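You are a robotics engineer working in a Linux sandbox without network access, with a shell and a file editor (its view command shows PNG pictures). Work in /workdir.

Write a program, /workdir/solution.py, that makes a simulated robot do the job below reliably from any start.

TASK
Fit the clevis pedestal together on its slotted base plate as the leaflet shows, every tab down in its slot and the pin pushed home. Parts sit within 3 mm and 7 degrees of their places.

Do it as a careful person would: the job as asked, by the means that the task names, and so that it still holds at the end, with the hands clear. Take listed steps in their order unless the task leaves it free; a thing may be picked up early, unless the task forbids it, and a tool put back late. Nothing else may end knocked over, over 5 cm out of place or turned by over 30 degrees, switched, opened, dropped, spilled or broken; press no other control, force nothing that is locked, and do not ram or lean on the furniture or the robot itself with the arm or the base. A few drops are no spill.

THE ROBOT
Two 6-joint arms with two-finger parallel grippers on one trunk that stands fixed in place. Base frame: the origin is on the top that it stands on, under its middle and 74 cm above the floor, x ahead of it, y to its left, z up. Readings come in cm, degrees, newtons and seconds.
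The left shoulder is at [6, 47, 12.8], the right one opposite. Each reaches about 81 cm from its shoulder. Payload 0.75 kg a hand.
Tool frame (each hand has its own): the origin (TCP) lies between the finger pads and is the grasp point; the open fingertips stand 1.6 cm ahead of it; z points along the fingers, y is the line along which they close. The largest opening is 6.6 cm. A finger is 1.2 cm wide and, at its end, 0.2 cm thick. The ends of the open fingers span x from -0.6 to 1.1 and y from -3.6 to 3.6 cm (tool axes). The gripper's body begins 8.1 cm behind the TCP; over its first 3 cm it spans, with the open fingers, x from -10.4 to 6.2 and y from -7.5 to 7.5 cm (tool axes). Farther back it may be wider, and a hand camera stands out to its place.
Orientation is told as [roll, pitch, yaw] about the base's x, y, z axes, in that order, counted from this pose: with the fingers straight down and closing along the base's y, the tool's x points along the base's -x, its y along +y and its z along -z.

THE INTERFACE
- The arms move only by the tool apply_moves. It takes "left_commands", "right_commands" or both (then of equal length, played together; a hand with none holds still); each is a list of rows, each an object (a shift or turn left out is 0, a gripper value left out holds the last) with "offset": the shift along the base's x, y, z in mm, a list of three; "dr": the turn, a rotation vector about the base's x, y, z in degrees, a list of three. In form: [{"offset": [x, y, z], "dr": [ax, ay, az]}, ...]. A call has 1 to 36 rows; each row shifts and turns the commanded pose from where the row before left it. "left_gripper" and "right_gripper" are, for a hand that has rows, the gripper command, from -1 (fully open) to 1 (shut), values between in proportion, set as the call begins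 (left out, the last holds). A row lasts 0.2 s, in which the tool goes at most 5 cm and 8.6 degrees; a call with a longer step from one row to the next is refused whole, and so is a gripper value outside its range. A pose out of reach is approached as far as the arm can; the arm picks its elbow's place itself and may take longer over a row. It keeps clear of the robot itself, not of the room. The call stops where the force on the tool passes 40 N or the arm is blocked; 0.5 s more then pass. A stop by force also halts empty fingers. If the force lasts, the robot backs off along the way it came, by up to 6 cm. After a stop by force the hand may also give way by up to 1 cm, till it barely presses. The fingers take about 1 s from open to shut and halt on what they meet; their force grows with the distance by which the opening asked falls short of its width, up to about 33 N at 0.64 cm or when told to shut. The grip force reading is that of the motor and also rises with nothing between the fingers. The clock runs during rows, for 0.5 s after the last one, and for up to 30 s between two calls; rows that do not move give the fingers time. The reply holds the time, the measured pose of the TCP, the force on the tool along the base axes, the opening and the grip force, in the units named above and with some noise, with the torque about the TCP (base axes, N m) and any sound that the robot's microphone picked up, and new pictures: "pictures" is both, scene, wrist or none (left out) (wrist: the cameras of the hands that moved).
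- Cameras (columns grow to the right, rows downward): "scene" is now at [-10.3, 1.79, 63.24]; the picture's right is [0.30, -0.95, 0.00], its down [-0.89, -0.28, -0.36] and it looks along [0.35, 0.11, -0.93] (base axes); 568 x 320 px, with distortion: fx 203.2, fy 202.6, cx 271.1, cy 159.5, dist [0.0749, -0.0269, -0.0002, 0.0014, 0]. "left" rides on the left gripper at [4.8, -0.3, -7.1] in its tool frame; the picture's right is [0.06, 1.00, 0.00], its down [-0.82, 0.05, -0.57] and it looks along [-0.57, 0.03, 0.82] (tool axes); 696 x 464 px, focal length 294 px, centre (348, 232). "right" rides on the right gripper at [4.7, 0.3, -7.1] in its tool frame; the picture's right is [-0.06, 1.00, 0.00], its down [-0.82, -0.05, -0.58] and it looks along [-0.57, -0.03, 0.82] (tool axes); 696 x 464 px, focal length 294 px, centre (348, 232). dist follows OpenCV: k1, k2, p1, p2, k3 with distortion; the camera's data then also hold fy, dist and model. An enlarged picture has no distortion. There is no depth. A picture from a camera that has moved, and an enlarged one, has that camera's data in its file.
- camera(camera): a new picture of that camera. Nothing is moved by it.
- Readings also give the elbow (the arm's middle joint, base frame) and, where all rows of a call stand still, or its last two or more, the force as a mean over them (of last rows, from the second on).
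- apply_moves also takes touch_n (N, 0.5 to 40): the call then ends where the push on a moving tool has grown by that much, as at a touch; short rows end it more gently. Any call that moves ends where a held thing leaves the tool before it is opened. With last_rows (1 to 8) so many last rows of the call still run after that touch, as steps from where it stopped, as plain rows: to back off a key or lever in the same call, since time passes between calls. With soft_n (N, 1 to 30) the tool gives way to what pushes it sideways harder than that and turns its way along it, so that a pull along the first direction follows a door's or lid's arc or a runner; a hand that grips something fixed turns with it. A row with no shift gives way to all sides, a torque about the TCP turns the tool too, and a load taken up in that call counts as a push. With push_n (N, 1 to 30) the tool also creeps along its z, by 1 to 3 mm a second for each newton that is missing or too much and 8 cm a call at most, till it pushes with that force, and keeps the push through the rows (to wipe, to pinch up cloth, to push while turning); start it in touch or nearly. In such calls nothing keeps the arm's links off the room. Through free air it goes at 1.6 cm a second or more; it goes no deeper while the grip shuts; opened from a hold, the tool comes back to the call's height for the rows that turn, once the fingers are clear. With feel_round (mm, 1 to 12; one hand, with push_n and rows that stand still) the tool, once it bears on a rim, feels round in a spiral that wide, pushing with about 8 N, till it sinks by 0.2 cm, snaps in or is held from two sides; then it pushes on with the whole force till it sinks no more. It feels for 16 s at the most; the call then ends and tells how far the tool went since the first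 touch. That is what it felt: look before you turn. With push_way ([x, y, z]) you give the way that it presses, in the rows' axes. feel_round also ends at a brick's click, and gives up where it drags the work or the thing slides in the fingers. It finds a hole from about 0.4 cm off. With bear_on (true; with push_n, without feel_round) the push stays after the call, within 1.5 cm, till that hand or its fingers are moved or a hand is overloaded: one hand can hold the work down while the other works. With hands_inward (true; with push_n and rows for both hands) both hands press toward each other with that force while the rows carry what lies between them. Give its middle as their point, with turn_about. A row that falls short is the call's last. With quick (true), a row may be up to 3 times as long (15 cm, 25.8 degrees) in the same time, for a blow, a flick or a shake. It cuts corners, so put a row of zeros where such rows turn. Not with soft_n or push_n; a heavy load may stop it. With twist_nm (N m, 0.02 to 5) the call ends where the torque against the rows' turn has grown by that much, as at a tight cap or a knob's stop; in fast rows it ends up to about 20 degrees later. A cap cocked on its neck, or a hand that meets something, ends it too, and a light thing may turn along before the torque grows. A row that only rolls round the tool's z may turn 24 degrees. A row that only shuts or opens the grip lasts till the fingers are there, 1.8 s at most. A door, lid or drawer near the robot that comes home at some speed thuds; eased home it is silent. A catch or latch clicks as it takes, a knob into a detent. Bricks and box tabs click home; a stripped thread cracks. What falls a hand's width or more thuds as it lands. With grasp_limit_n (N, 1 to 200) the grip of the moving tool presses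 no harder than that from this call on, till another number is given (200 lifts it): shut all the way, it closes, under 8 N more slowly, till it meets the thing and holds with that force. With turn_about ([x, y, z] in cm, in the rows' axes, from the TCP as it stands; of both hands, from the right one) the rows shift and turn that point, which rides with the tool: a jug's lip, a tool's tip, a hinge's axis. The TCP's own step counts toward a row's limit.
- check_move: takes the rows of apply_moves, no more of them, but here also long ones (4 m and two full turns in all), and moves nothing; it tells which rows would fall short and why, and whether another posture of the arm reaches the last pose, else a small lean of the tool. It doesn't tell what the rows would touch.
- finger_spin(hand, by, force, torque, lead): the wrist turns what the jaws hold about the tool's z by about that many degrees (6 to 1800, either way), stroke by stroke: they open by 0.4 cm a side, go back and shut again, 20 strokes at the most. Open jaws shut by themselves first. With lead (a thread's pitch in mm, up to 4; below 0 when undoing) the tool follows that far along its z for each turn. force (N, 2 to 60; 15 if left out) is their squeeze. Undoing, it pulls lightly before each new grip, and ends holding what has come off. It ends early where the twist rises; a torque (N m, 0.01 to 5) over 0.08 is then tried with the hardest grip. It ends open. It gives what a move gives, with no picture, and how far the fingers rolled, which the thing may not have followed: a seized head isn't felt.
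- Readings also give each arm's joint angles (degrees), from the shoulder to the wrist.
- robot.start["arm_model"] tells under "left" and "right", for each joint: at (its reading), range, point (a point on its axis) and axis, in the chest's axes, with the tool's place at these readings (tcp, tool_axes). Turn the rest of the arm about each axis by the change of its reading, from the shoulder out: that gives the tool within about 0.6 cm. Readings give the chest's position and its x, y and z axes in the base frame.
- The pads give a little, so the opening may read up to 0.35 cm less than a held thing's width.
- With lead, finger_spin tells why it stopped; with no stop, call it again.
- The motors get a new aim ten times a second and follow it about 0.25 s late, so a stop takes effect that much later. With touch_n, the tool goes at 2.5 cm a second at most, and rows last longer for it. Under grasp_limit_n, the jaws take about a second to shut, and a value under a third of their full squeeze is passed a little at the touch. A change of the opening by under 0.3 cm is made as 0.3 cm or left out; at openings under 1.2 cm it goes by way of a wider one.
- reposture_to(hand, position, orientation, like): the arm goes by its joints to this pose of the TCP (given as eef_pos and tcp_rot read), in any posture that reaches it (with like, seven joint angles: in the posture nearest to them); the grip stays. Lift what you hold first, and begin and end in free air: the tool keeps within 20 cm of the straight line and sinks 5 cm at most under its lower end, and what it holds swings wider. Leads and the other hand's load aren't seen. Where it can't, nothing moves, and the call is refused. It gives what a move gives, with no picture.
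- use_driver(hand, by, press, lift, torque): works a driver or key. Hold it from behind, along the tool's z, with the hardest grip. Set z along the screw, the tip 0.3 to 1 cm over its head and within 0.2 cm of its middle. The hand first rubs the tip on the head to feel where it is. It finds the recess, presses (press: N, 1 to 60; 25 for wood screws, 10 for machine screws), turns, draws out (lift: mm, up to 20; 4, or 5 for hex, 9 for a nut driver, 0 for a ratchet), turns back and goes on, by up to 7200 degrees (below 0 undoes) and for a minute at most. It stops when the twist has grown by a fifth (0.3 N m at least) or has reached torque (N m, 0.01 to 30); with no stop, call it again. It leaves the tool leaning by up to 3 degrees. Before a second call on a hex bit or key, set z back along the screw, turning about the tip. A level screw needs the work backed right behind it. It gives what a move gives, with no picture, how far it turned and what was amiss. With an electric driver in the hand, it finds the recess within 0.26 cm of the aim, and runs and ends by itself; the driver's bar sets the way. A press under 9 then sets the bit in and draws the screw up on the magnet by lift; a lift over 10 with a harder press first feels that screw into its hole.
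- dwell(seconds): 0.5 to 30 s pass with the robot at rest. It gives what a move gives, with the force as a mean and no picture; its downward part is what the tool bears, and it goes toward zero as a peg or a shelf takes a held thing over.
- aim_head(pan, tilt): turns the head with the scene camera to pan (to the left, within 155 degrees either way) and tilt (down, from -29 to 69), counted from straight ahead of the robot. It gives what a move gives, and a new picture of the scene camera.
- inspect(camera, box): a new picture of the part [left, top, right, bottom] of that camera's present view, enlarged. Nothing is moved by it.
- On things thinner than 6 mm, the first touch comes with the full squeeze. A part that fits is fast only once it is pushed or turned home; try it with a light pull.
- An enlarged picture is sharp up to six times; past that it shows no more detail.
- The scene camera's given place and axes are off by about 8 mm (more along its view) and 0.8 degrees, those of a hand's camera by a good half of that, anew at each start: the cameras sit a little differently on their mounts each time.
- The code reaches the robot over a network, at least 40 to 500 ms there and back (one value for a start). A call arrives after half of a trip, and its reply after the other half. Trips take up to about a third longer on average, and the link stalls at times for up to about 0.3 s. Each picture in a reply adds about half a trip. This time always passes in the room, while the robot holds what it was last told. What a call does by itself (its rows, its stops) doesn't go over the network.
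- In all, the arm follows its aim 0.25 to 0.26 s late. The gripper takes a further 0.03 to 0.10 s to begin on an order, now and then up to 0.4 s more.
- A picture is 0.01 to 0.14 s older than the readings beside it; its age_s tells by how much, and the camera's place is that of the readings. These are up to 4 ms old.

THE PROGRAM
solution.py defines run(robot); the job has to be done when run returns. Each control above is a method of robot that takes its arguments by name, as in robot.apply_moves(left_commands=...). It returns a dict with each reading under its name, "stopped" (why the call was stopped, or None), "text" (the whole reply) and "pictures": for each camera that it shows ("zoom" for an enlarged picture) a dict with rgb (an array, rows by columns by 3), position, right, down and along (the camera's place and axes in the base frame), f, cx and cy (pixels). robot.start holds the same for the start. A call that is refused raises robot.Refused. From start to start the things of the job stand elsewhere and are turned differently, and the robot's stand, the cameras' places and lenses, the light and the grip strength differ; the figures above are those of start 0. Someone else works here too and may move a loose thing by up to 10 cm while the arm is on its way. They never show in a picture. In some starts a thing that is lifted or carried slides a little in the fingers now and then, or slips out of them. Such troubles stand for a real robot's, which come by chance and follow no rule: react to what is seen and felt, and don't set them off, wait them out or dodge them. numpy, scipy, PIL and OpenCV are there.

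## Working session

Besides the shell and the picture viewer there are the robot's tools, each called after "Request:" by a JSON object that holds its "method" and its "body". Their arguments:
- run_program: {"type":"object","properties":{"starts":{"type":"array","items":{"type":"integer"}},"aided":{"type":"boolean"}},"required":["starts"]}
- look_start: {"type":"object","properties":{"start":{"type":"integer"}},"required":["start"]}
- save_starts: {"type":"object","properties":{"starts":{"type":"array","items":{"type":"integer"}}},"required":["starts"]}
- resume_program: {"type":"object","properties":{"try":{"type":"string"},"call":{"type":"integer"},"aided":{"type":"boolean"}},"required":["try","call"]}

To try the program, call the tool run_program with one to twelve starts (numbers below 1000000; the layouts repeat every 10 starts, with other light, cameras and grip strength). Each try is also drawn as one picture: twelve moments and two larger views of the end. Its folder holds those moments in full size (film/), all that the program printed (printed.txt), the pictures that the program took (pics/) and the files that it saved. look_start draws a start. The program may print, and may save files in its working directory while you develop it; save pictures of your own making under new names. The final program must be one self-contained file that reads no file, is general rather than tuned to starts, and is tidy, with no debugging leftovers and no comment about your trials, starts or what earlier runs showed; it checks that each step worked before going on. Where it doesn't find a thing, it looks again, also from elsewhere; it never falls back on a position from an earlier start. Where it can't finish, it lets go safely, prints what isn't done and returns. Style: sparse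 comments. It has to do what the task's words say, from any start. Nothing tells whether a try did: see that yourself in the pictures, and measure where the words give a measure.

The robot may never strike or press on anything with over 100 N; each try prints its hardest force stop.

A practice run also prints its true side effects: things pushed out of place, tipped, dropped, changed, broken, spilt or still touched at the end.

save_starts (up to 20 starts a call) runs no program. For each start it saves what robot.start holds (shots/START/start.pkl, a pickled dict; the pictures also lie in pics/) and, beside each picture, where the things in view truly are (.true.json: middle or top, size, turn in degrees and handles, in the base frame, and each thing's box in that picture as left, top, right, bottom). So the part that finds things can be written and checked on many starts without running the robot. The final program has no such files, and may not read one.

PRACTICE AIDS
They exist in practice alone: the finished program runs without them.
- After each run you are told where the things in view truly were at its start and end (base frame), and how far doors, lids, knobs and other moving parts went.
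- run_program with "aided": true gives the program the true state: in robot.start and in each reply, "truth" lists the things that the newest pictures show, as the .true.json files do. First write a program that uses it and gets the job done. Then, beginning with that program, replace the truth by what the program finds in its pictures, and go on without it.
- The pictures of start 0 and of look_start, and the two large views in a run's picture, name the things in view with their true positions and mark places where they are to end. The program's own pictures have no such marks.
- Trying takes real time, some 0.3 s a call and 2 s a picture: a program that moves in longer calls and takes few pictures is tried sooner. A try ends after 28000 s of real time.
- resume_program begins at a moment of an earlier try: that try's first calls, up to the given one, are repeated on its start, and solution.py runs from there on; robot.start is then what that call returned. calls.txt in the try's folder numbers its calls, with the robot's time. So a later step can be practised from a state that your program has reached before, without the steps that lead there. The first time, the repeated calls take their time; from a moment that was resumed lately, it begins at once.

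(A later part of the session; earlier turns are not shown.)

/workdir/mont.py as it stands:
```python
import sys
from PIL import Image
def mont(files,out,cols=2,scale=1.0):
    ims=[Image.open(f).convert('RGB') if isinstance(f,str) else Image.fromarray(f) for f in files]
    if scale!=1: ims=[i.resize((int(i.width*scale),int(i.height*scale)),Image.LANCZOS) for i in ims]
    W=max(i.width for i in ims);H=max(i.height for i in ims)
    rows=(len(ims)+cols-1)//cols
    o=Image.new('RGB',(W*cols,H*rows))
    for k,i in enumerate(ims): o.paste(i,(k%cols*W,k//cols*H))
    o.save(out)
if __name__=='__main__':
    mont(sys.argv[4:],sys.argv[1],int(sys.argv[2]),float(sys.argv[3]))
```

```bash
cd /workdir && cat src/k_job.py dev/dbg.py dev/lib.py build.py resume.py
```

```text
# ---------------------------------------------------------------- the job

class Entry:
    """The way of a held part down into its seat."""

    def __init__(self, scene, arm, seat):
        self.scene, self.rig, self.arm, self.seat, self.kind = scene, scene.rig, arm, seat, arm.load.kind
        self.nose = carry(inv(seat), seat[:3, 3] - self.kind.out * (self.kind.gates[0] if self.kind.short else TAB))

    @property
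    def outward(self):
        return self.rig.base[:3, :3] @ self.kind.out

    def at(self, out):
        aside = self.kind.berth * np.clip((out - self.kind.gates[0] - 7) / 9, 0, 1)
        return self.rig.base @ shifted(self.seat, self.kind.out * out) @ pose(X * aside) @ inv(self.arm.hold)

    def room(self, out):
        return self.scene.room(hand(self.at(out), self.arm.width), self.scene.obstacles(self.arm.load))

    def error(self):
        """How far out the part's leading end is, and how far aside."""
        T, home = self.arm.T @ self.arm.hold, self.at(0) @ self.arm.hold
        note('    at', gap(inv(self.rig.base) @ T, self.seat) / [1, 1, 1, DEG, DEG, DEG], self.arm.reading('wrist_force'))  #D
        shift = carry(T, self.nose) - carry(home, self.nose)
        return shift @ self.outward, norm(np.cross(shift, self.outward))

    def line_up(self):
        """Comes up to the first opening in steps that all go one way, so that the joints' lag gets known."""
        for out in (10, 7, 5, 4, 3.2, 2.5, 1.8):
            self.arm.move(self.at(self.kind.gates[0] + out), speed=2, finish=0.5)
            if self.error()[1] < 0.6 and out < 6:
                break

    def through(self, gate, feel):
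        arm = self.arm
        if gate < self.kind.gates[0]:
            arm.move(self.at(gate + 2), speed=3, learn=False)
        for beyond in (4, 7, 10):
            arm.move(self.at(gate - beyond), speed=1.5, learn=False)
            if self.error()[0] < gate - 2.2:
                return True
            if arm.reading('wrist_force') @ self.outward > 4:
                break
        if feel:
            arm.feel(-self.outward)
        return feel and self.error()[0] < gate - 2.2

    def enter(self, attempt):
        if not all(self.through(gate, attempt > 0 and gate == TAB) for gate in self.kind.gates):
            return False
        if not self.arm.adrift:
            self.arm.move(self.at(-2), speed=2, learn=False)
        return self.error()[0] < 3.3

    def withdraw(self):
        by = self.kind.gates[0] + 13 - self.error()[0]
        self.arm.move(shifted(self.arm.T, self.outward * by), speed=3, learn=False)
        self.arm.anchor()


class Threading(Entry):
    """The pin's way through the lugs. It rides low in their holes, since a lug that is lifted topples."""
    sink = 0.6

    def at(self, out):
        return shifted(super().at(out), -self.sink * Z)

    def enter(self, attempt):
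        out, strains = self.error()[0], 0
        last = next((by for by in range(self.kind.short) if self.room(by) > 1), self.kind.short)
        while out > last and strains < 4:
            out = max(last, out - (2.2 if any(gate - 4 < out < gate + 5 for gate in self.kind.gates) else 4.5))
            self.arm.move(self.at(out), speed=1.5, learn=out > self.kind.gates[0])
            self.error()  #D
            if self.scene.strained(self.scene.look(self.arm)):
                out, strains, self.sink = self.error()[0] + 4, strains + 1, min(self.sink + 0.35, 1.4)
                self.arm.move(self.at(out), speed=1.5, learn=False)
        return out <= last and self.error()[0] < last + 8

    def withdraw(self):
        for out in np.arange(self.error()[0] + 5, self.kind.gates[0] + 18, 5):
            self.arm.move(self.at(out), speed=2, learn=False)


class Job(Scene):

    def strained(self, views):
        """Whether a lug is about to come out of its slot."""
        for lug, T in self.audit(views, [part for part in self.built if part.shape is LUG]):
            note('    lug', T is not None and gap(T, lug.T)[[2, 4]] / [1, DEG])  #D
            if T is None or T[2, 3] - lug.at[2] > 1.05 or deviation(lug.kind, T, lug.seat)[1] > 9.5 * DEG:
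                return True
        return False

    def grasp(self, hold, part, S):
        """Measures the part from where the hand is and from just before it, goes in and shuts the fingers."""
        arm, arm.opening = hold.arm, hold.opening
        near = carry(inv(hold.grip), part.shape.cloud) - TIP
        inside = -near[np.abs(near[:, 0]) < 9, 2].min(initial=0)
        part.T = nearest(part.kind, part.T, hold.T)
        T, views = self.spot(arm, part, S)
        arm.move(backed(T @ hold.grip, inside + 28), backed(T @ hold.grip, inside + 12), speed=15)
        part.T = self.spot(arm, part, S, views)[0]
        goal = part.T @ hold.grip
        for by in [inside + 3] + [inside - 5] * int(inside > 8) + [0]:
            arm.move(backed(goal, by), speed=5)
            arm.settle(backed(goal, by), max(0.27 * hold.slack, 1.0) if by else 1.2, TIP, 3)
            miss = gap(inv(arm.T) @ backed(goal, by), np.eye(4))
            if norm(miss) > 3.5:
                break
        else:
            arm.grip(0)
        note('  grasp', arm.name, '%.1f' % arm.width, arm.reading('grasp_force'), miss / [1, 1, 1, DEG, DEG, DEG])  #D
        if arm.opening or not hold.width - 4 < arm.width < hold.width + 2:
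            arm.grip(hold.opening)
            arm.move(backed(arm.T, 40), speed=10)
            raise Trouble(f'the fingers missed the {part.kind.name}')
        arm.load, arm.hold = part, motion(miss * [1, 0, 1, 0, 1, 0], np.zeros(3)) @ inv(hold.grip)
        arm.waiting = shifted(arm.T, 30 * Z)

    def let_go(self, arm):
        arm.bear([(arm.T, np.zeros(3))], TIP)
        arm.load.T = arm.T @ arm.hold
        arm.load = None
        arm.grip(min(max(arm.width + 2 * PLAY + 1, 12.5), WIDEST))
        arm.move(backed(arm.T, 40), speed=8, finish=4)

    def vantage(self, hold):
        """A pose before the grip and a little aside, from which the part shows more than its rim."""
        points, outer = self.obstacles(), np.sign(hold.tool[:3, 1] @ (hold.T[:3, 3] - hold.arm.chain.shoulder))
        for by, aside in product((60, 85, 110), (35, -35, 0)):
            T = hold.tool @ pose((0, aside * outer, -by))
            if hold.arm.reaches(T) and self.room(hand(T, WIDEST), points) > 10:
                return T
        return backed(hold.tool, 35)

    def approach(self, hold):
        hold.arm.opening = WIDEST
        self.travel(hold.arm, self.vantage(hold), finish=4)

    def pick(self, hold, part):
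        self.approach(hold)
        self.grasp(hold, part, spread((4, 4, 2), (1, 1, 3)))
        hold.arm.move(shifted(hold.arm.T, 22 * Z), speed=5, finish=4)

    def hand_over(self, giving, taking, part):
        giver = giving.arm
        self.approach(taking)
        self.travel(giver, backed(giving.tool, 50))
        self.approach(taking)
        giver.move(giving.tool, speed=15)
        part.T = giver.T @ giver.hold
        self.grasp(taking, part, spread((5, 3, 5), (2, 7, 2), giver.T))
        self.let_go(giver)

    def watch(self, hold, part, start):
        """Brings the other hand to where it sees the seat."""
        out = self.rig.base[:3, :3] @ part.kind.out
        poses = [shifted(hold.tool, out * by) for by in (part.kind.gates[0], 0, part.kind.gates[0] + 15)]
        above = [shifted(T, Z * max(0, poses[-1][2, 3] + 60 - T[2, 3])) for T in (start, poses[-1])]
        poses += [backed(hold.tool, 40)] + self.between(hold.arm, *above)
        other = self.other(hold.arm)
        other.opening = WIDEST
        self.travel(other, self.lookout(other, Body(part.shape, shifted(hold.T, out * 8)), poses, hold.width), finish=5)

    def insert(self, arm, seat):
        kind = arm.load.kind
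        entry = (Threading if kind.short else Entry)(self, arm, seat)
        self.travel(arm, entry.at(kind.gates[0] + 16))
        for attempt in range(5):
            self.look(arm)
            if entry.room(kind.short) < -0.5 or not arm.reaches(entry.at(kind.short)):
                raise Trouble(f'the {kind.name} has slid too far in the fingers')
            entry.line_up()
            if entry.enter(attempt):
                return self.let_go(arm)
            entry.withdraw()
        raise Trouble(f'the {kind.name} does not go in')

    def bring(self, part):
        """Takes a part to a vacant seat and leaves it there; gives the arm that did it."""
        kind = part.kind
        first, *passing, last = Planner(self, part, self.vacant(kind)).holds()
        note('==', kind.name, *(describe(h) for h in (first, *passing, last)))  #D
        seat = shifted(inv(self.rig.base) @ last.T, -kind.out * kind.short)
        if not passing:
            if not self.holder(part):
                self.approach(first)
            self.watch(last, part, first.tool)
        if not self.holder(part):
            self.pick(first, part)
        if passing:
            self.hand_over(*passing, part)
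            self.watch(last, part, last.arm.T)
        self.insert(last.arm, seat)
        part.presses = 0
        return last.arm

    def left_to_go(self, part):
        """How far a part that has entered a vacant seat is from home; None if it has entered none."""
        kind, T = part.kind, inv(self.rig.base) @ part.T
        for seat in self.vacant(kind):
            out = (T - seat)[:3, 3] @ kind.out
            off, askew = deviation(kind, T, shifted(seat, kind.out * out))
            if off < 3 and askew < 8 * DEG and -2 < out < np.median(kind.gates) - 1.5:
                return out
        return None

    def press(self, part, left):
        """Pushes a part home with the fingertips; gives the arm that did it."""
        kind, out = part.kind, self.rig.base[:3, :3] @ part.kind.out
        hold = pressing(self, part)
        arm, T = hold.arm, hold.tool
        touch = next((by for by in np.arange(0, 20, 0.25)
                      if clearance(hand(shifted(T, -out * by), hold.width), part.cloud) < 0), STANDOFF)
        arm.opening = hold.width
        self.travel(arm, backed(T, 30))
        self.watch(Hold(arm, part.T, inv(part.T) @ T, hold.width), part, T)
        before = self.rig.base
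        self.views(part, arm)
        T, part.T = (self.rig.base @ inv(before) @ P for P in (T, part.T))
        end = touch + left + (1.5 if kind.short else 4)
        for by in np.r_[0, np.arange(end, touch - 9, -2.5)[::-1]]:
            arm.move(shifted(T, -out * by), speed=2 if by else 8, learn=by < touch)
            note('  press', arm.name, touch, left, by, gap(arm.T, T)[:3], arm.reading('wrist_force'))  #D
            if by > touch and kind.short and self.strained(self.views(part, arm)):
                break
        arm.move(T, backed(T, 30), speed=4, finish=4)
        arm.grip(WIDEST)
        part.T, part.presses = shifted(part.T, -out * left), part.presses + 1
        return arm

    def free_base(self):
        """Draws the base plate away from the trunk if it has got too near to it."""
        for _ in range(4):
            plate = Part(PLINTH, self.rig.base)
            lack = 18 - clearance([self.trunk], plate.cloud)
            hold = lack > 0 and pulling(self, plate)
            if not hold:
                return
            note('== pull', lack, describe(hold))  #D
            self.approach(hold)
            self.grasp(hold, plate, spread((2, 2, 1), (0.5, 0.5, 1)))
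            hold.arm.move(shifted(hold.arm.T, X * min(lack + 20, 55)), speed=4, learn=False)
            self.let_go(hold.arm)
            self.survey()

    def fit_one(self, kind):
        """One attempt at getting one more part of this kind home."""
        parts = [part for part in self.loose if self.holder(part)] or [p for p in self.loose if p.kind is kind]
        if not parts:
            raise Trouble(f'no {kind.name} is to be seen')
        part = min(parts, key=lambda p: norm(p.at - self.rig.base[:3, 3]))
        left = None if self.holder(part) or part.presses > 2 else self.left_to_go(part)
        self.examine(part, self.bring(part) if left is None else self.press(part, left))

    def recover(self):
        for arm in self.arms:
            arm.adrift = True
            if arm.load:
                arm.load.T = arm.T @ arm.hold
                self.link.call('dwell', seconds=1.5)
                if arm.width < 2:
                    arm.load.doubted, arm.load = True, None
            if not arm.load and arm.width < 2:
                arm.move(backed(arm.T, 40), speed=10, learn=False)
                arm.opening = WIDEST
        self.search()
        self.free_base()

    def work(self):
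        troubles, upset = 0, False
        while (kind := next(filter(self.vacant, STEPS), None)) and troubles < 7:
            save_job(self)  #D
            try:
                if upset:
                    self.recover()
                upset = False
                self.fit_one(kind)
            except Trouble as trouble:
                note('TROUBLE', trouble)  #D
                print('TROUBLE', self.link.readings['clock'], trouble)  #D
                troubles, upset = troubles + 1, True
        self.park()


def run(robot):
    job = Job(robot)
    watch_job(job)  #D
    try:
        job.begin()
        job.work()
    except Trouble as trouble:
        print(f'Stopped: {trouble}.')
    left = [f'{len(job.vacant(kind))} x {kind.name}' for kind in STEPS if job.vacant(kind)]
    print('Not fitted: ' + ', '.join(left) if left else 'The pedestal is fitted together.')


import pickle, time, os
np.set_printoptions(suppress=True, precision=2, linewidth=250)
cv2.setNumThreads(1)
_D = {'n': 0, 'job': None, 'log': None}
def watch_job(job):
    _D['job'] = job; _D['log'] = open('log.txt', 'w')
def note(*a):
    if _D['log']: print('%.0f' % _D['job'].link.readings['clock'], *a, file=_D['log'], flush=True)
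def describe(h):
    T = h.tool; return f"| {h.arm.name[0]} tip{carry(h.grip,TIP).round()} at{T[:3,3].round()} z{T[:3,2]} face{np.arctan2(-T[1,0],-T[0,0])/DEG:.0f}"
def snap(tag, views, bodies, others=()):
    if not _D['log']: return
    ims = []
    for view in views:
        im = (255 * (view.rgb / 255.) ** .75).astype(np.uint8)
        for k, group in enumerate([bodies[:1], bodies[1:]]):
            if group:
                t = Trace(view, group, [o for o in list(bodies) + list(others) if o not in group], limit=2500)
                for p in view.project(t.points): cv2.circle(im, tuple((p * 16).round().astype(int)), 7, [(255, 0, 0), (255, 255, 0)][k], -1, cv2.LINE_AA, 4)
        ims.append((im[::-1, ::-1, ::-1] if view.name != 'scene' else im[..., ::-1]))
    h = min(len(i) for i in ims)
    cv2.imwrite('d%04.0f_%s.jpg' % (_D['job'].link.readings['clock'], tag), np.hstack([i[:h] for i in ims]))
def keep(job, survey, views=(), lost=()):
    if not _D['log']: return
    pack = lambda v: dict(name=v.name, rgb=cv2.imencode('.png', v.rgb)[1], f=v.f, cx=v.centre[0] + .5, cy=v.centre[1] + .5, T=v.T, told=v.told, q=v.q)
    truth = job.link.call('camera', camera='scene').get('truth')
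    pickle.dump(dict(views=[pack(v) for v in [survey.view, *views]], truth=truth, job=save_job(job, False), lost=[(p.kind.name, p.T) for p in lost], start={k: v for k, v in (_D.get('start0') or job.link.robot.start).items() if k != 'pictures'}),
                open('pan%04.0f.pkl' % job.link.readings['clock'], 'wb'))
import io, zlib, base64
def _table(robot):
    t = {k: v for k, v in globals().items() if isinstance(v, (Shape, Kind)) or (isinstance(v, type) and v.__module__ == Shape.__module__)}
    for i, k in enumerate(STEPS):
        t['k%d' % i] = k
        if k.rack: t['r%d' % i] = k.rack
        for j, s in enumerate(k.seats): t['s%d_%d' % (i, j)] = s
    t['robot'] = robot
    return t
def save_job(job, write=True):
    if not _D['log']: return
    ids = {id(v): k for k, v in _table(job.link.robot).items()}
    class P(pickle.Pickler):
        def persistent_id(self, o):
            if isinstance(o, np.ndarray) and o.ndim == 3 and o.dtype == np.uint8: return ('rgb', o.shape)
            return ids.get(id(o))
        def reducer_override(self, o):
            if id(type(o)) in ids: return (object.__new__, (type(o),), dict(vars(o)))
            return NotImplemented
    b = io.BytesIO(); P(b).dump((job, job.link.robot.start.get('arm_model'), _D.get('start0') or job.link.robot.start))
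    if not write: return zlib.compress(b.getvalue())
    open('job_%04.0f_%d.z' % (job.link.readings['clock'], _D['n']), 'wb').write(zlib.compress(b.getvalue()))
def load_job(blob, robot):
    t = _table(robot)
    class U(pickle.Unpickler):
        def persistent_load(self, k): return np.zeros(k[1], np.uint8) if isinstance(k, tuple) else t[k]
    job, _, _D['start0'] = U(io.BytesIO(zlib.decompress(blob))).load()
    for arm in job.arms: arm.offsets = job.rig.state[job.rig.OFFSETS[arm.name]]
    return job
def count(control, reply):
    _D['n'] += 1
    if reply.get('stopped'): note('    STOP', control, reply['stopped'])
    text = reply.get('text', '')
    if 'sound' in text or 'heard' in text: note('    SOUND', [l for l in text.split('\n') if 'sound' in l or 'heard' in l])
import glob
_src=''.join(open(f).read() for f in sorted(glob.glob('/workdir/src/[a-y]*.py'))+['/workdir/dev/dbg.py'])
open('/tmp/_lib.py','w').write(_src)
exec(compile(_src,'/tmp/_lib.py','exec'))
import sys,pickle,time,json
sys.path.insert(0,'/workdir')
from mont import mont
np.set_printoptions(suppress=True,precision=2,linewidth=200)
def draw(view,bodies,others=(),s=2,crop=None,gamma=0.75):
    im=cv2.resize((255*(view.rgb/255.)**gamma).astype(np.uint8),None,fx=s,fy=s,interpolation=cv2.INTER_CUBIC); allp=[]
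    for k,b in enumerate(bodies):
        t=Trace(view,[b],[o for o in list(bodies)+list(others) if o is not b],limit=5000)
        for p in view.project(t.points):
            q=(p+.5)*s-.5; allp.append(q); cv2.circle(im,tuple((q*16).round().astype(int)),14,[(255,0,0),(255,255,0),(0,255,255),(255,0,255)][k%4],-1,cv2.LINE_AA,4)
    if crop and allp:
        a=np.maximum(np.min(allp,0)-crop,0).astype(int);b=(np.max(allp,0)+crop).astype(int); im=im[a[1]:b[1],a[0]:b[0]]
    return np.ascontiguousarray(im)
def pan(s,run='014'):
    d=pickle.load(open(f'/workdir/runs/{run}_start{s}/pan.pkl','rb')); T=d['T']
    return View(dict(d,position=T[:3,3]/10,right=T[:3,0],down=T[:3,1],along=T[:3,2]),'scene'),d
KINDS={k.name:k for k in STEPS}; KINDS['slotted base plate']=PLINTH; SHAPES={n:k.shape for n,k in KINDS.items()}
def true_bodies(truth):
    out=[]
    for t in truth:
        if t['name'] not in SHAPES: continue
        sh=SHAPES[t['name']]; c=(sh.rows[:,:3].min(0)+sh.rows[:,:3].max(0))/2
        out.append(Part(KINDS[t['name']],level(*np.array(t['centre'])*10,t['yaw']*DEG)@pose(-c)))
    return out
import glob,sys
final='--final' in sys.argv
files=sorted(glob.glob('/workdir/src/[a-y]*.py'))+([] if final else ['/workdir/dev/dbg.py'])+[a for a in sys.argv[1:] if a[0]!='-']
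s=''.join(open(f).read() for f in files)
if final: s=''.join(l for l in s.splitlines(True) if not l.rstrip().endswith('#D'))
open('/workdir/solution.py','w').write(s.rstrip()+'\n')
compile(s,'solution.py','exec')
"""resume.py RUNDIR CLOCK [extra file]: builds a solution that goes on from the saved job nearest before that clock."""
import glob,sys,base64,subprocess
d,clock=sys.argv[1],float(sys.argv[2])
f=max(f for f in glob.glob(f'/workdir/runs/{d}/job_*.z') if float(f.split('_')[-2])<=clock)
n=int(f.split('_')[-1][:-2])
extra=open(sys.argv[3]).read() if len(sys.argv)>3 else ''
open('/tmp/_res.py','w').write(f'''
_Job, _run = Job, run
def run(robot):
    global Job
    job = load_job(base64.b64decode({base64.b64encode(open(f,'rb').read())!r}), robot)
    job.link.readings = dict(job.link.readings, **robot.start); _D['n'] = {n}
    _Job.begin = lambda self: None
    _Job.__new__ = lambda cls, r: job
    _Job.__init__ = lambda self, r: None
    _run(robot)
'''+extra)
subprocess.run(['python','/workdir/build.py','/tmp/_res.py']); print(f,'call',n)
```

```bash
cd /workdir && for s in 20 21 24 28; do echo "=== $s"; grep -n -E "==|TROUBLE|STOP|search" runs/023_start$s/log.txt | sed -n '6,14p' | cut -c1-330; done; echo; echo "=== 22"; grep -n -E "==|TROUBLE|STOP|search|grasp" runs/023_start22/log.txt | sed -n '11,80p' | cut -c1-330
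```

```text
=== 20
122:423 == end gusset | l tip[ 5.  0. 12.] at[ 47. 178.  40.] z[ 0.26  0.   -0.97] face0 | l tip[ 5.  0. 12.] at[213.  62.  34.] z[-0.12 -0.23 -0.97] face-118
150:515 == end gusset | l tip[ 5.  0. 12.] at[ 45. 223.  40.] z[ 0. -0. -1.] face-180 | l tip[ 5.  0. 12.] at[142. -66.  34.] z[ 0.  0. -1.] face-119
154:546 TROUBLE a pose is out of the left arm's reach
156:557 search []
157:557 == end gusset | l tip[ 6.  0. 12.] at[ 50. 226.  60.] z[-0.01  0.01 -1.  ] face-179 | l tip[ 6.  0. 12.] at[143. -66.  34.] z[-0. -0. -1.] face-119
158:575 TROUBLE a pose is out of the left arm's reach
160:587 search []
161:587 == end gusset | l tip[ 6.  0. 12.] at[ 49. 227.  63.] z[-0.    0.02 -1.  ] face-179 | l tip[ 6.  0. 12.] at[143. -66.  34.] z[-0. -0. -1.] face-119
162:604 TROUBLE a pose is out of the left arm's reach
=== 21
119:341 == end gusset | l tip[ 5.  0. 12.] at[ 51. 175.  40.] z[ 0.26  0.   -0.97] face0 | l tip[ 5.  0. 12.] at[147.  47.  34.] z[-0.04 -0.26 -0.97] face-99
146:410 == end gusset | l tip[ 5.  0. 12.] at[ 50. 220.  40.] z[ 0. -0. -1.] face180 | l tip[ 5.  0. 12.] at[ 123. -101.   34.] z[ 0.  0. -1.] face-99
150:438 TROUBLE a pose is out of the left arm's reach
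152:448 search []
153:448 == end gusset | l tip[ 5.  0. 12.] at[ 51. 220.  63.] z[-0.   -0.01 -1.  ] face180 | l tip[ 5.  0. 12.] at[ 123. -102.   34.] z[-0. -0. -1.] face-99
154:461 TROUBLE a pose is out of the left arm's reach
156:472 search []
157:472 == end gusset | l tip[ 5.  0. 12.] at[ 51. 221.  65.] z[-0.  0. -1.] face-180 | l tip[ 5.  0. 12.] at[ 123. -102.   34.] z[-0. -0. -1.] face-99
158:485 TROUBLE a pose is out of the left arm's reach
=== 24
95:275 == cross web | r tip[33.  0. 15.] at[ 176. -360.   41.] z[-0.26  0.   -0.96] face-0 | r tip[33.  0. 15.] at[222.  33.  36.] z[-0.26  0.03 -0.97] face-6
117:336 == end gusset | l tip[ 5.  0. 12.] at[ 50. 177.  40.] z[ 0.26 -0.   -0.97] face-0 | l tip[ 5.  0. 12.] at[187.  67.  34.] z[-0.03 -0.26 -0.97] face-96
134:396 == end gusset | l tip[ 5.  0. 12.] at[ 49. 222.  40.] z[ 0. -0. -1.] face180 | l tip[ 5.  0. 12.] at[169. -82.  34.] z[ 0.  0. -1.] face-96
138:422 TROUBLE a pose is out of the left arm's reach
140:433 search []
141:433 == end gusset | l tip[ 5.  0. 12.] at[ 50. 222.  62.] z[ 0. -0. -1.] face180 | l tip[ 5.  0. 12.] at[169. -82.  34.] z[-0. -0. -1.] face-96
142:446 TROUBLE a pose is out of the left arm's reach
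144:457 search []
145:457 == end gusset | l tip[ 5.  0. 12.] at[ 49. 223.  65.] z[ 0.    0.01 -1.  ] face180 | l tip[ 5.  0. 12.] at[169. -82.  34.] z[-0. -0. -1.] face-96
=== 28
119:331 == end gusset | l tip[ 5.  0. 12.] at[ 54. 175.  40.] z[ 0.26  0.   -0.97] face1 | l tip[ 5.  0. 12.] at[171.  50.  34.] z[ 0.   -0.26 -0.97] face-90
139:388 == end gusset | l tip[-10.   0.  26.] at[ 81. 220.  50.] z[-0.5  -0.   -0.87] face0 | l tip[-10.   0.  26.] at[ 53. 106. 172.] z[ 0.23 -0.5  -0.83] face115 | r tip[-1.  0. 14.] at[ 64.  81. 163.] z[-0.23  0.5  -0.83] face115 | r tip[-1.  0. 14.] at[ 172. -100.   34.] z[-0.    0.61 -0.79] face90
143:421 TROUBLE no clear way for the left hand
145:431 search []
146:431 == end gusset | l tip[-10.   0.  26.] at[ 78. 222.  71.] z[-0.51 -0.01 -0.86] face0 | l tip[-10.   0.  26.] at[ 53. 106. 171.] z[ 0.24 -0.5  -0.83] face115 | r tip[-1.  0. 14.] at[ 64.  81. 163.] z[-0.24  0.5  -0.83] face115 | r tip[-1.  0. 14.] at[ 172. -100.   34.] z[-0.    0.61 -0.79] face90
147:447 TROUBLE no clear way for the left hand
149:458 search []
150:458 == end gusset | l tip[-10.   0.  26.] at[ 78. 223.  74.] z[-0.51  0.   -0.86] face0 | l tip[-10.   0.  26.] at[ 53. 106. 171.] z[ 0.24 -0.5  -0.83] face115 | r tip[-1.  0. 14.] at[ 64.  81. 163.] z[-0.24  0.5  -0.83] face115 | r tip[-1.  0. 14.] at[ 173. -100.   34.] z[-0.    0.61 -0.79] face90
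151:474 TROUBLE no clear way for the left hand

=== 22
97:312 == end gusset | l tip[ 5.  0. 12.] at[ 55. 175.  40.] z[ 0.26 -0.   -0.97] face-0 | l tip[ 5.  0. 12.] at[148.  28.  34.] z[-0.01 -0.26 -0.97] face-93
100:341   grasp left 3.8 33.4 [-0.15 -0.58  0.17 -0.01 -0.   -0.09]
120:374     STOP apply_moves stopped in row 2 (left hand): it sank and bears again, or is held from two sides; the commanded pose is now the measured one
127:386 == end gusset | l tip[-10.   0.  26.] at[ 85. 220.  47.] z[-0.71  0.   -0.71] face-0 | l tip[-10.   0.  26.] at[270.  15.  78.] z[ 0.   -0.56 -0.83] face90 | r tip[ 5.  0. 12.] at[270. -15.  64.] z[ 0.    0.56 -0.83] face90 | r tip[ 5.  0. 12.] at[ 141. -124.   34.] z[ 0.02  0.38 -0.92] face87
130:418   grasp left 3.8 32.6 [ 0.15 -0.42  0.95 -0.18 -0.07 -0.17]
133:442   grasp right 3.8 33.6 [-0.5  -0.79  0.63 -0.05 -0.03 -0.11]
134:449     STOP apply_moves stopped in row 27 (left hand): the arm was blocked (hand on the other arm); the commanded pose is now the measured one
135:455 TROUBLE stopped in row 27 (left hand): the arm was blocked (hand on the other arm); the commanded pose is now the measured one
136:458 TROUBLE reposture_to was refused: it found no way there; nothing moved
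138:465 search []
139:465 == end gusset | r tip[ 6.  0. 12.] at[265. -18. 102.] z[-0.02  0.55 -0.83] face93 | r tip[ 6.  0. 12.] at[ 142. -125.   34.] z[ 0.02  0.38 -0.92] face88
158:507     STOP apply_moves stopped in row 2 (right hand): it sank and bears again, or is held from two sides; the commanded pose is now the measured one
165:518 == threaded boss | l tip[0. 0. 4.] at[194.  82.  26.] z[-0.  0. -1.] face-68 | l tip[0. 0. 4.] at[196.  26.  26.] z[ 0.  0. -1.] face-123
168:548   grasp left 20.6 32.9 [ 0.47 -0.42  0.29 -0.01  0.22 -0.2 ]
192:584 == threaded boss | l tip[-1.  0.  5.] at[269. 100.  25.] z[-0.07  0.11 -0.99] face-60 | l tip[-1.  0.  5.] at[105.  31.  26.] z[-0.09  0.1  -0.99] face-47
195:614   grasp left 20.3 32.8 [-0.66  0.28 -0.44 -0.09  0.07  0.16]
208:636 == threaded boss | l tip[-1.  0.  5.] at[321. 188.  26.] z[ 0.08 -0.1  -0.99] face-53 | l tip[-1.  0.  5.] at[  95. -123.   27.] z[-0.04 -0.12 -0.99] face-108
211:659   grasp left 20.6 32.9 [-0.22  0.29 -0.02 -0.09 -0.03 -0.15]
227:690 == threaded boss | l tip[-1.  0.  5.] at[256. 254.  26.] z[ 0.16 -0.21 -0.97] face-52 | l tip[-1.  0.  5.] at[ 190. -126.   27.] z[ 0.12 -0.23 -0.97] face-62
230:720   grasp left 38.0 0.1 [15.06 -1.44  4.58  0.37  1.84 -0.  ]
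231:723 TROUBLE the fingers missed the threaded boss
233:735 search []
234:735 == threaded boss | l tip[-1.  0.  5.] at[257. 257.  25.] z[ 0.15 -0.21 -0.97] face-54 | l tip[-1.  0.  5.] at[ 190. -127.   27.] z[ 0.12 -0.23 -0.97] face-63
237:768   grasp left 38.0 0.0 [19.64 -0.31  7.13  0.    2.69 -0.29]
238:771 TROUBLE the fingers missed the threaded boss
240:783 search []
241:783 == threaded boss | l tip[1. 0. 5.] at[257. 257.  25.] z[ 0.16 -0.2  -0.97] face-51 | l tip[1. 0. 5.] at[ 190. -127.   27.] z[ 0.12 -0.23 -0.97] face-63
244:816   grasp left 38.0 0.1 [19.52 -2.16  6.96  0.25  2.53  0.3 ]
245:820 TROUBLE the fingers missed the threaded boss
247:832 search []
248:832 == threaded boss | l tip[-1.  0.  5.] at[257. 257.  25.] z[ 0.16 -0.2  -0.97] face-52 | l tip[-1.  0.  5.] at[ 190. -127.   27.] z[ 0.12 -0.23 -0.97] face-63
251:866   grasp left 38.0 0.0 [20.35 -0.19  6.91  0.3   3.06 -0.04]
252:869 TROUBLE the fingers missed the threaded boss
254:881 search []
255:881 == threaded boss | l tip[-1.  0.  5.] at[257. 257.  24.] z[ 0.16 -0.2  -0.97] face-52 | l tip[-1.  0.  5.] at[ 190. -126.   27.] z[ 0.12 -0.23 -0.97] face-63
258:915   grasp left 38.0 0.1 [17.65 -0.63  6.06  0.31  2.16 -0.07]
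259:918 TROUBLE the fingers missed the threaded boss
```

```bash
cd /workdir && grep -v register runs/023_start29/log.txt | awk '$1>=825 && $1<1010' | cut -c1-200 | head -150
```

```text
832   look [0.82] 113 [-0.13 -1.11 -1.77 -0.35 -0.71  1.03] base [179.12  -8.74  75.89]
835     at [-65.83   2.59 -12.16   0.78  -0.75  -0.39] [ 0.2 -6.  -1.3]
837     at [-63.12   1.69  -2.19   0.37  -0.18   0.06] [ 0.3 -6.8 -1.4]
839     at [-61.21  -0.4   -0.44  -0.23  -0.2    0.05] [ 0.7 -7.3 -2.5]
839     at [-61.21  -0.4   -0.44  -0.23  -0.2    0.05] [ 0.7 -7.3 -2.5]
841     at [-56.39   0.42   0.2   -0.12  -0.39   0.05] [-0.1 -6.7 -0.7]
841   look [0.84] 117 [-0.29  0.41  0.25  0.07 -0.28  0.02] base [179.38  -8.53  75.86]
843     at [-55.39   0.08  -0.81   0.01   0.13  -0.15] [ 0.4 -7.3 -0.8]
843   look [0.8] 103 [-0.01 -0.24 -0.29 -0.26 -0.17 -0.13] base [179.39  -8.49  75.84]
846     at [-52.34  -0.46  -0.56   0.15   0.34  -0.06] [ 0.3 -6.7 -1.5]
846   look [0.84] 116 [ 0.07  0.31  0.08 -0.13  0.15  0.08] base [179.72  -8.47  75.82]
848     at [-50.26  -0.38  -0.87  -0.21   0.35   0.08] [ 0.8 -7.  -1.5]
848   look [0.81] 111 [ 0.17  0.08  0.15 -0.28  0.04  0.09] base [179.76  -8.18  75.83]
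850     at [-46.09  -0.31  -0.79  -0.13   0.35  -0.33] [-0.7 -6.9 -1.9]
850   look [0.79] 108 [-0.11 -0.07  0.13 -0.38 -0.    0.05] base [179.87  -8.15  75.8 ]
852     at [-41.13  -0.22  -0.54  -0.01   0.07  -0.28] [ 0.4 -3.5 -2.2]
852   look [0.8] 106 [ 0.04  0.04 -0.15  0.31  0.37 -0.  ] base [179.82  -8.2   75.82]
855     at [-37.6   -0.02   0.21  -0.03   0.25  -0.05] [ 0.7 -6.2 -1.3]
855   look [0.79] 104 [-0.31  0.09  0.12 -0.33 -0.31  0.03] base [179.76  -8.15  75.82]
855     lug [-0.   -0.08]
858     at [-31.84  -0.26   0.06   0.14   0.06   0.01] [ 0.5 -7.2 -1.5]
858   look [0.82] 104 [-0.1   0.05  0.09  0.44  0.21 -0.15] base [179.85  -8.15  75.82]
858     lug [ 0.2  -0.08]
861     at [-29.88  -0.84   0.03  -0.12   0.24   0.07] [ 1.9 -6.9 -1.7]
861   look [0.83] 98 [ 0.37 -0.26 -0.03 -0.26  0.04 -0.09] base [179.88  -7.84  75.79]
861     lug [ 0.13 -0.23]
863     at [-27.77   0.09   0.06  -0.08   0.25  -0.21] [ 0.1 -6.9 -1.6]
863   look [0.79] 97 [-0.71  0.24 -0.28  0.29  0.32 -0.04] base [179.99  -7.52  75.77]
863     lug [0.38 0.52]
865     at [-25.99   0.23   0.36   0.1    0.2   -0.1 ] [ 1.4 -6.7 -0.9]
865   look [0.8] 99 [ 0.85  0.18  0.19 -0.16 -0.36 -0.18] base [179.87  -7.6   75.79]
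865     lug [ 0.1  -0.14]
868     at [-21.29  -0.58   0.1   -0.02   0.19  -0.41] [-0.6 -6.1 -1.5]
868   look [0.79] 92 [ 0.01 -0.47 -0.17 -0.34 -0.14 -0.02] base [180.04  -7.77  75.73]
868     lug [-0.11 -0.07]
870     at [-15.28   0.83  -0.32   0.23  -0.    -0.19] [-0.4 -3.  -3. ]
870   look [0.76] 93 [ 0.18  0.49  0.06  0.04 -0.11  0.11] base [180.02  -7.8   75.75]
870     lug [-0.04 -1.5 ]
872     at [-11.97  -0.08   0.13   0.06   0.38   0.03] [-0.1 -4.8 -2.5]
872   look [0.81] 83 [ 0.09 -0.21 -0.01 -0.39  0.16 -0.12] base [179.84  -7.67  75.82]
872     lug [ 0.03 -0.01]
872     lug [0.35 4.61]
875     at [-7.86  0.27  0.18  0.07  0.24 -0.29] [ 0.7 -6.4 -1.6]
875   look [0.8] 70 [-0.39  0.04 -0.25  0.24  0.01  0.05] base [179.86  -7.64  75.78]
875     lug [ 0.31 -0.24]
875     lug [0.52 6.65]
878     at [-7.35 -0.73  0.46 -0.28  0.42  0.18] [ 2.  -6.  -1.7]
878   look [0.81] 58 [-0.05 -0.28  0.24  0.12 -0.15  0.03] base [179.82  -7.55  75.8 ]
878     lug [ 0.37 -0.2 ]
878     lug [0.55 6.27]
878     at [-7.53 -0.57  0.27 -0.17  0.54  0.08] [ 2.  -6.  -1.7]
882   examine [0.8] 77 [8.36 0.83]
899   press right 11.25 8.319009181408951 0.0 [1.77 0.88 1.39] [-0.7 -2.5  1. ]
900   press right 11.25 8.319009181408951 3.5690091814089513 [-0.87  2.94 -1.5 ] [-0.1 -3.4  0.5]
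901   press right 11.25 8.319009181408951 6.069009181408951 [ 0.39  6.16 -0.75] [-0.9 -2.5 -0.4]
902   press right 11.25 8.319009181408951 8.569009181408951 [ 2.34  7.74 -0.23] [-0.9 -3.3 -0.7]
904   press right 11.25 8.319009181408951 11.069009181408951 [ 2.56 10.62  0.17] [-1.5 -4.2  0. ]
905   press right 11.25 8.319009181408951 13.569009181408951 [ 2.72 13.14  0.12] [-1.  -4.1 -0.5]
905     lug [ 0.09 -0.07]
905     lug [0.03 0.17]
907   press right 11.25 8.319009181408951 16.06900918140895 [ 3.34 16.3   0.38] [-0.6 -4.3 -0.3]
907     lug [ 0.13 -0.04]
907     lug [0.05 0.18]
909   press right 11.25 8.319009181408951 18.56900918140895 [ 4.02 18.7   0.42] [-0.8 -4.7 -1.2]
909     lug [0.13 0.04]
909     lug [0.07 0.62]
911   press right 11.25 8.319009181408951 21.06900918140895 [ 4.77 20.48 -0.26] [-1.5 -4.1 -0.4]
911     lug [0.1  1.13]
911     lug [0.37 6.7 ]
917   examine [0.81 0.8 ] 153 [1.77 0.93]
917   UNSEATED clevis lug [-13.   0.  56.] [ 0.21 -0.14  0.34 -0.08  5.46  0.  ]
934   press left 14.25 0.3729892532680452 0.0 [-1.11 -1.09 -0.45] [-0.8 -0.4  1.4]
936   press left 14.25 0.3729892532680452 6.122989253268045 [-0.62 -0.46 -6.56] [-0.1  0.7  1. ]
937   press left 14.25 0.3729892532680452 8.622989253268045 [ -0.02   0.27 -11.17] [ 1.4 -5.   0. ]
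938   press left 14.25 0.3729892532680452 11.122989253268045 [ -0.02   0.27 -11.17] [ 0.9 -4.5 -0.3]
939   press left 14.25 0.3729892532680452 13.622989253268045 [  0.42  -0.92 -10.88] [ 1.1 -4.7  0.4]
940   press left 14.25 0.3729892532680452 16.122989253268045 [  0.67  -2.   -14.19] [ 1.2 -2.2  6.6]
942   press left 14.25 0.3729892532680452 18.622989253268045 [ -0.26  -3.89 -14.43] [ 1.6 -3.1 10. ]
946   examine [0.82 0.9 ] 230 [0.26 0.1 ]
946 == clevis pin | l tip[44.  0. -5.] at[187.  21.  98.] z[-0.01 -0.14 -0.99] face-104 | l tip[44.  0. -5.] at[290.  11. 159.] z[ 0.   -0.79 -0.61] face1 | r tip[-7.  0.  5.] at[336. -10. 154.] z[ 0.
982   spot 0.87 111 [-0.73 -1.53 -0.57  0.5  -0.11 -0.07] [0.01 0.01 0.01]
985   spot 0.85 101 [-0.8  -1.66 -0.3   0.65 -0.05 -0.18] [-0.1  -0.21 -0.02]
992   grasp left 14.9 32.8 [-0.8  -0.27 -0.22 -0.17 -0.06  0.13]
1009   spot 0.73 115 [ 0.64  1.38  2.52 -0.28  0.47 -0.17] [ 0.   -0.05  0.  ]
```

```bash
cd /workdir && awk '$1>=690 && $1<725' runs/023_start22/log.txt | cut -c1-250; grep -n "" runs/023_start22/calls.txt | sed -n '1,3p' | cut -c1-200; awk '{print}' runs/023_start22/calls.txt | grep -E " (69[0-9]|70[0-9]|71[0-9]|72[0-3])\.[0-9]" | cut -c1-260; ls runs/023_start22/ | head -80 | tr '\n' ' '
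```

```text
690    register left 0.81 498 [ 0.5  -0.43  0.03 -0.69  0.56 -0.1 ]
690    register right 0.84 617 [-0.79  0.33  0.22 -0.29 -0.98  0.47]
690   examine [0.83 0.87] 267 [0.28 0.15]
690 == threaded boss | l tip[-1.  0.  5.] at[256. 254.  26.] z[ 0.16 -0.21 -0.97] face-52 | l tip[-1.  0.  5.] at[ 190. -126.   27.] z[ 0.12 -0.23 -0.97] face-62
706   spot 0.88 203 [ 0.76  3.63 -2.03  0.39 -0.12  1.97] [ 0.   -0.   -0.01]
710   spot 0.87 201 [ 0.88  3.38 -1.58  0.24  0.26 -1.47] [ 0.08 -0.1  -0.07]
720   grasp left 38.0 0.1 [15.06 -1.44  4.58  0.37  1.84 -0.  ]
723 TROUBLE the fingers missed the threaded boss
1:1 0.9 s reposture_to
2:2 4.3 s apply_moves
3:3 4.5 s camera
405 690.1 s camera
406 690.4 s inspect
407 698.2 s apply_moves
408 704.8 s apply_moves
409 706.1 s apply_moves
410 706.3 s inspect
411 709.6 s apply_moves
412 709.8 s inspect
413 712.4 s apply_moves
414 715.0 s apply_moves
415 717.5 s apply_moves
416 719.8 s apply_moves
417 720.7 s apply_moves
418 723.0 s apply_moves
calls.txt d0058_survey.jpg d0082_spot.jpg d0085_spot.jpg d0100_look.jpg d0113_examine.jpg d0124_spot.jpg d0127_spot.jpg d0142_look.jpg d0161_examine.jpg d0173_spot.jpg d0176_spot.jpg d0190_look.jpg d0210_examine.jpg d0219_spot.jpg d0222_spot.jpg d0236_look.jpg d0256_examine.jpg d0270_spot.jpg d0273_spot.jpg d0290_look.jpg d0312_examine.jpg d0331_spot.jpg d0335_spot.jpg d0351_look.jpg d0364_look.jpg d0386_examine.jpg d0407_spot.jpg d0410_spot.jpg d0433_spot.jpg d0436_spot.jpg d0465_search.jpg d0484_look.jpg d0495_look.jpg d0518_examine.jpg d0538_spot.jpg d0542_spot.jpg d0556_look.jpg d0569_look.jpg d0584_examine.jpg d0604_spot.jpg d0607_spot.jpg d0622_look.jpg d0636_examine.jpg d0650_spot.jpg d0653_spot.jpg d0672_look.jpg d0690_examine.jpg d0706_spot.jpg d0710_spot.jpg d0735_search.jpg d0754_spot.jpg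 d0757_spot.jpg d0783_search.jpg d0802_spot.jpg d0805_spot.jpg d0832_search.jpg d0852_spot.jpg d0855_spot.jpg d0881_search.jpg d0901_spot.jpg d0904_spot.jpg film film.png job_0058_47.z job_0113_70.z job_0161_99.z job_0210_128.z job_0256_159.z job_0312_211.z job_0386_246.z job_0455_272.z job_0458_273.z job_0518_314.z job_0584_351.z job_0636_377.z job_0690_406.z job_0723_418.z job_0771_447.z job_0820_476.z 
```

```bash
cd /workdir && ls runs/023_start22/film; python mont.py /tmp/m.png 2 1 runs/023_start22/d0706_spot.jpg runs/023_start22/d0735_search.jpg; python -c "
import cv2;a=cv2.imread('/workdir/runs/023_start22/d0735_search.jpg');print(a.shape);cv2.imwrite('/tmp/a.png',cv2.resize(a,None,fx=.6,fy=.6,interpolation=cv2.INTER_AREA))"
```

```text
00_0s.png
01_37s.png
02_82s.png
03_120s.png
04_167s.png
05_236s.png
06_382s.png
07_518s.png
08_678s.png
09_775s.png
10_832s.png
11_927s.png
(648, 1591, 3)
```

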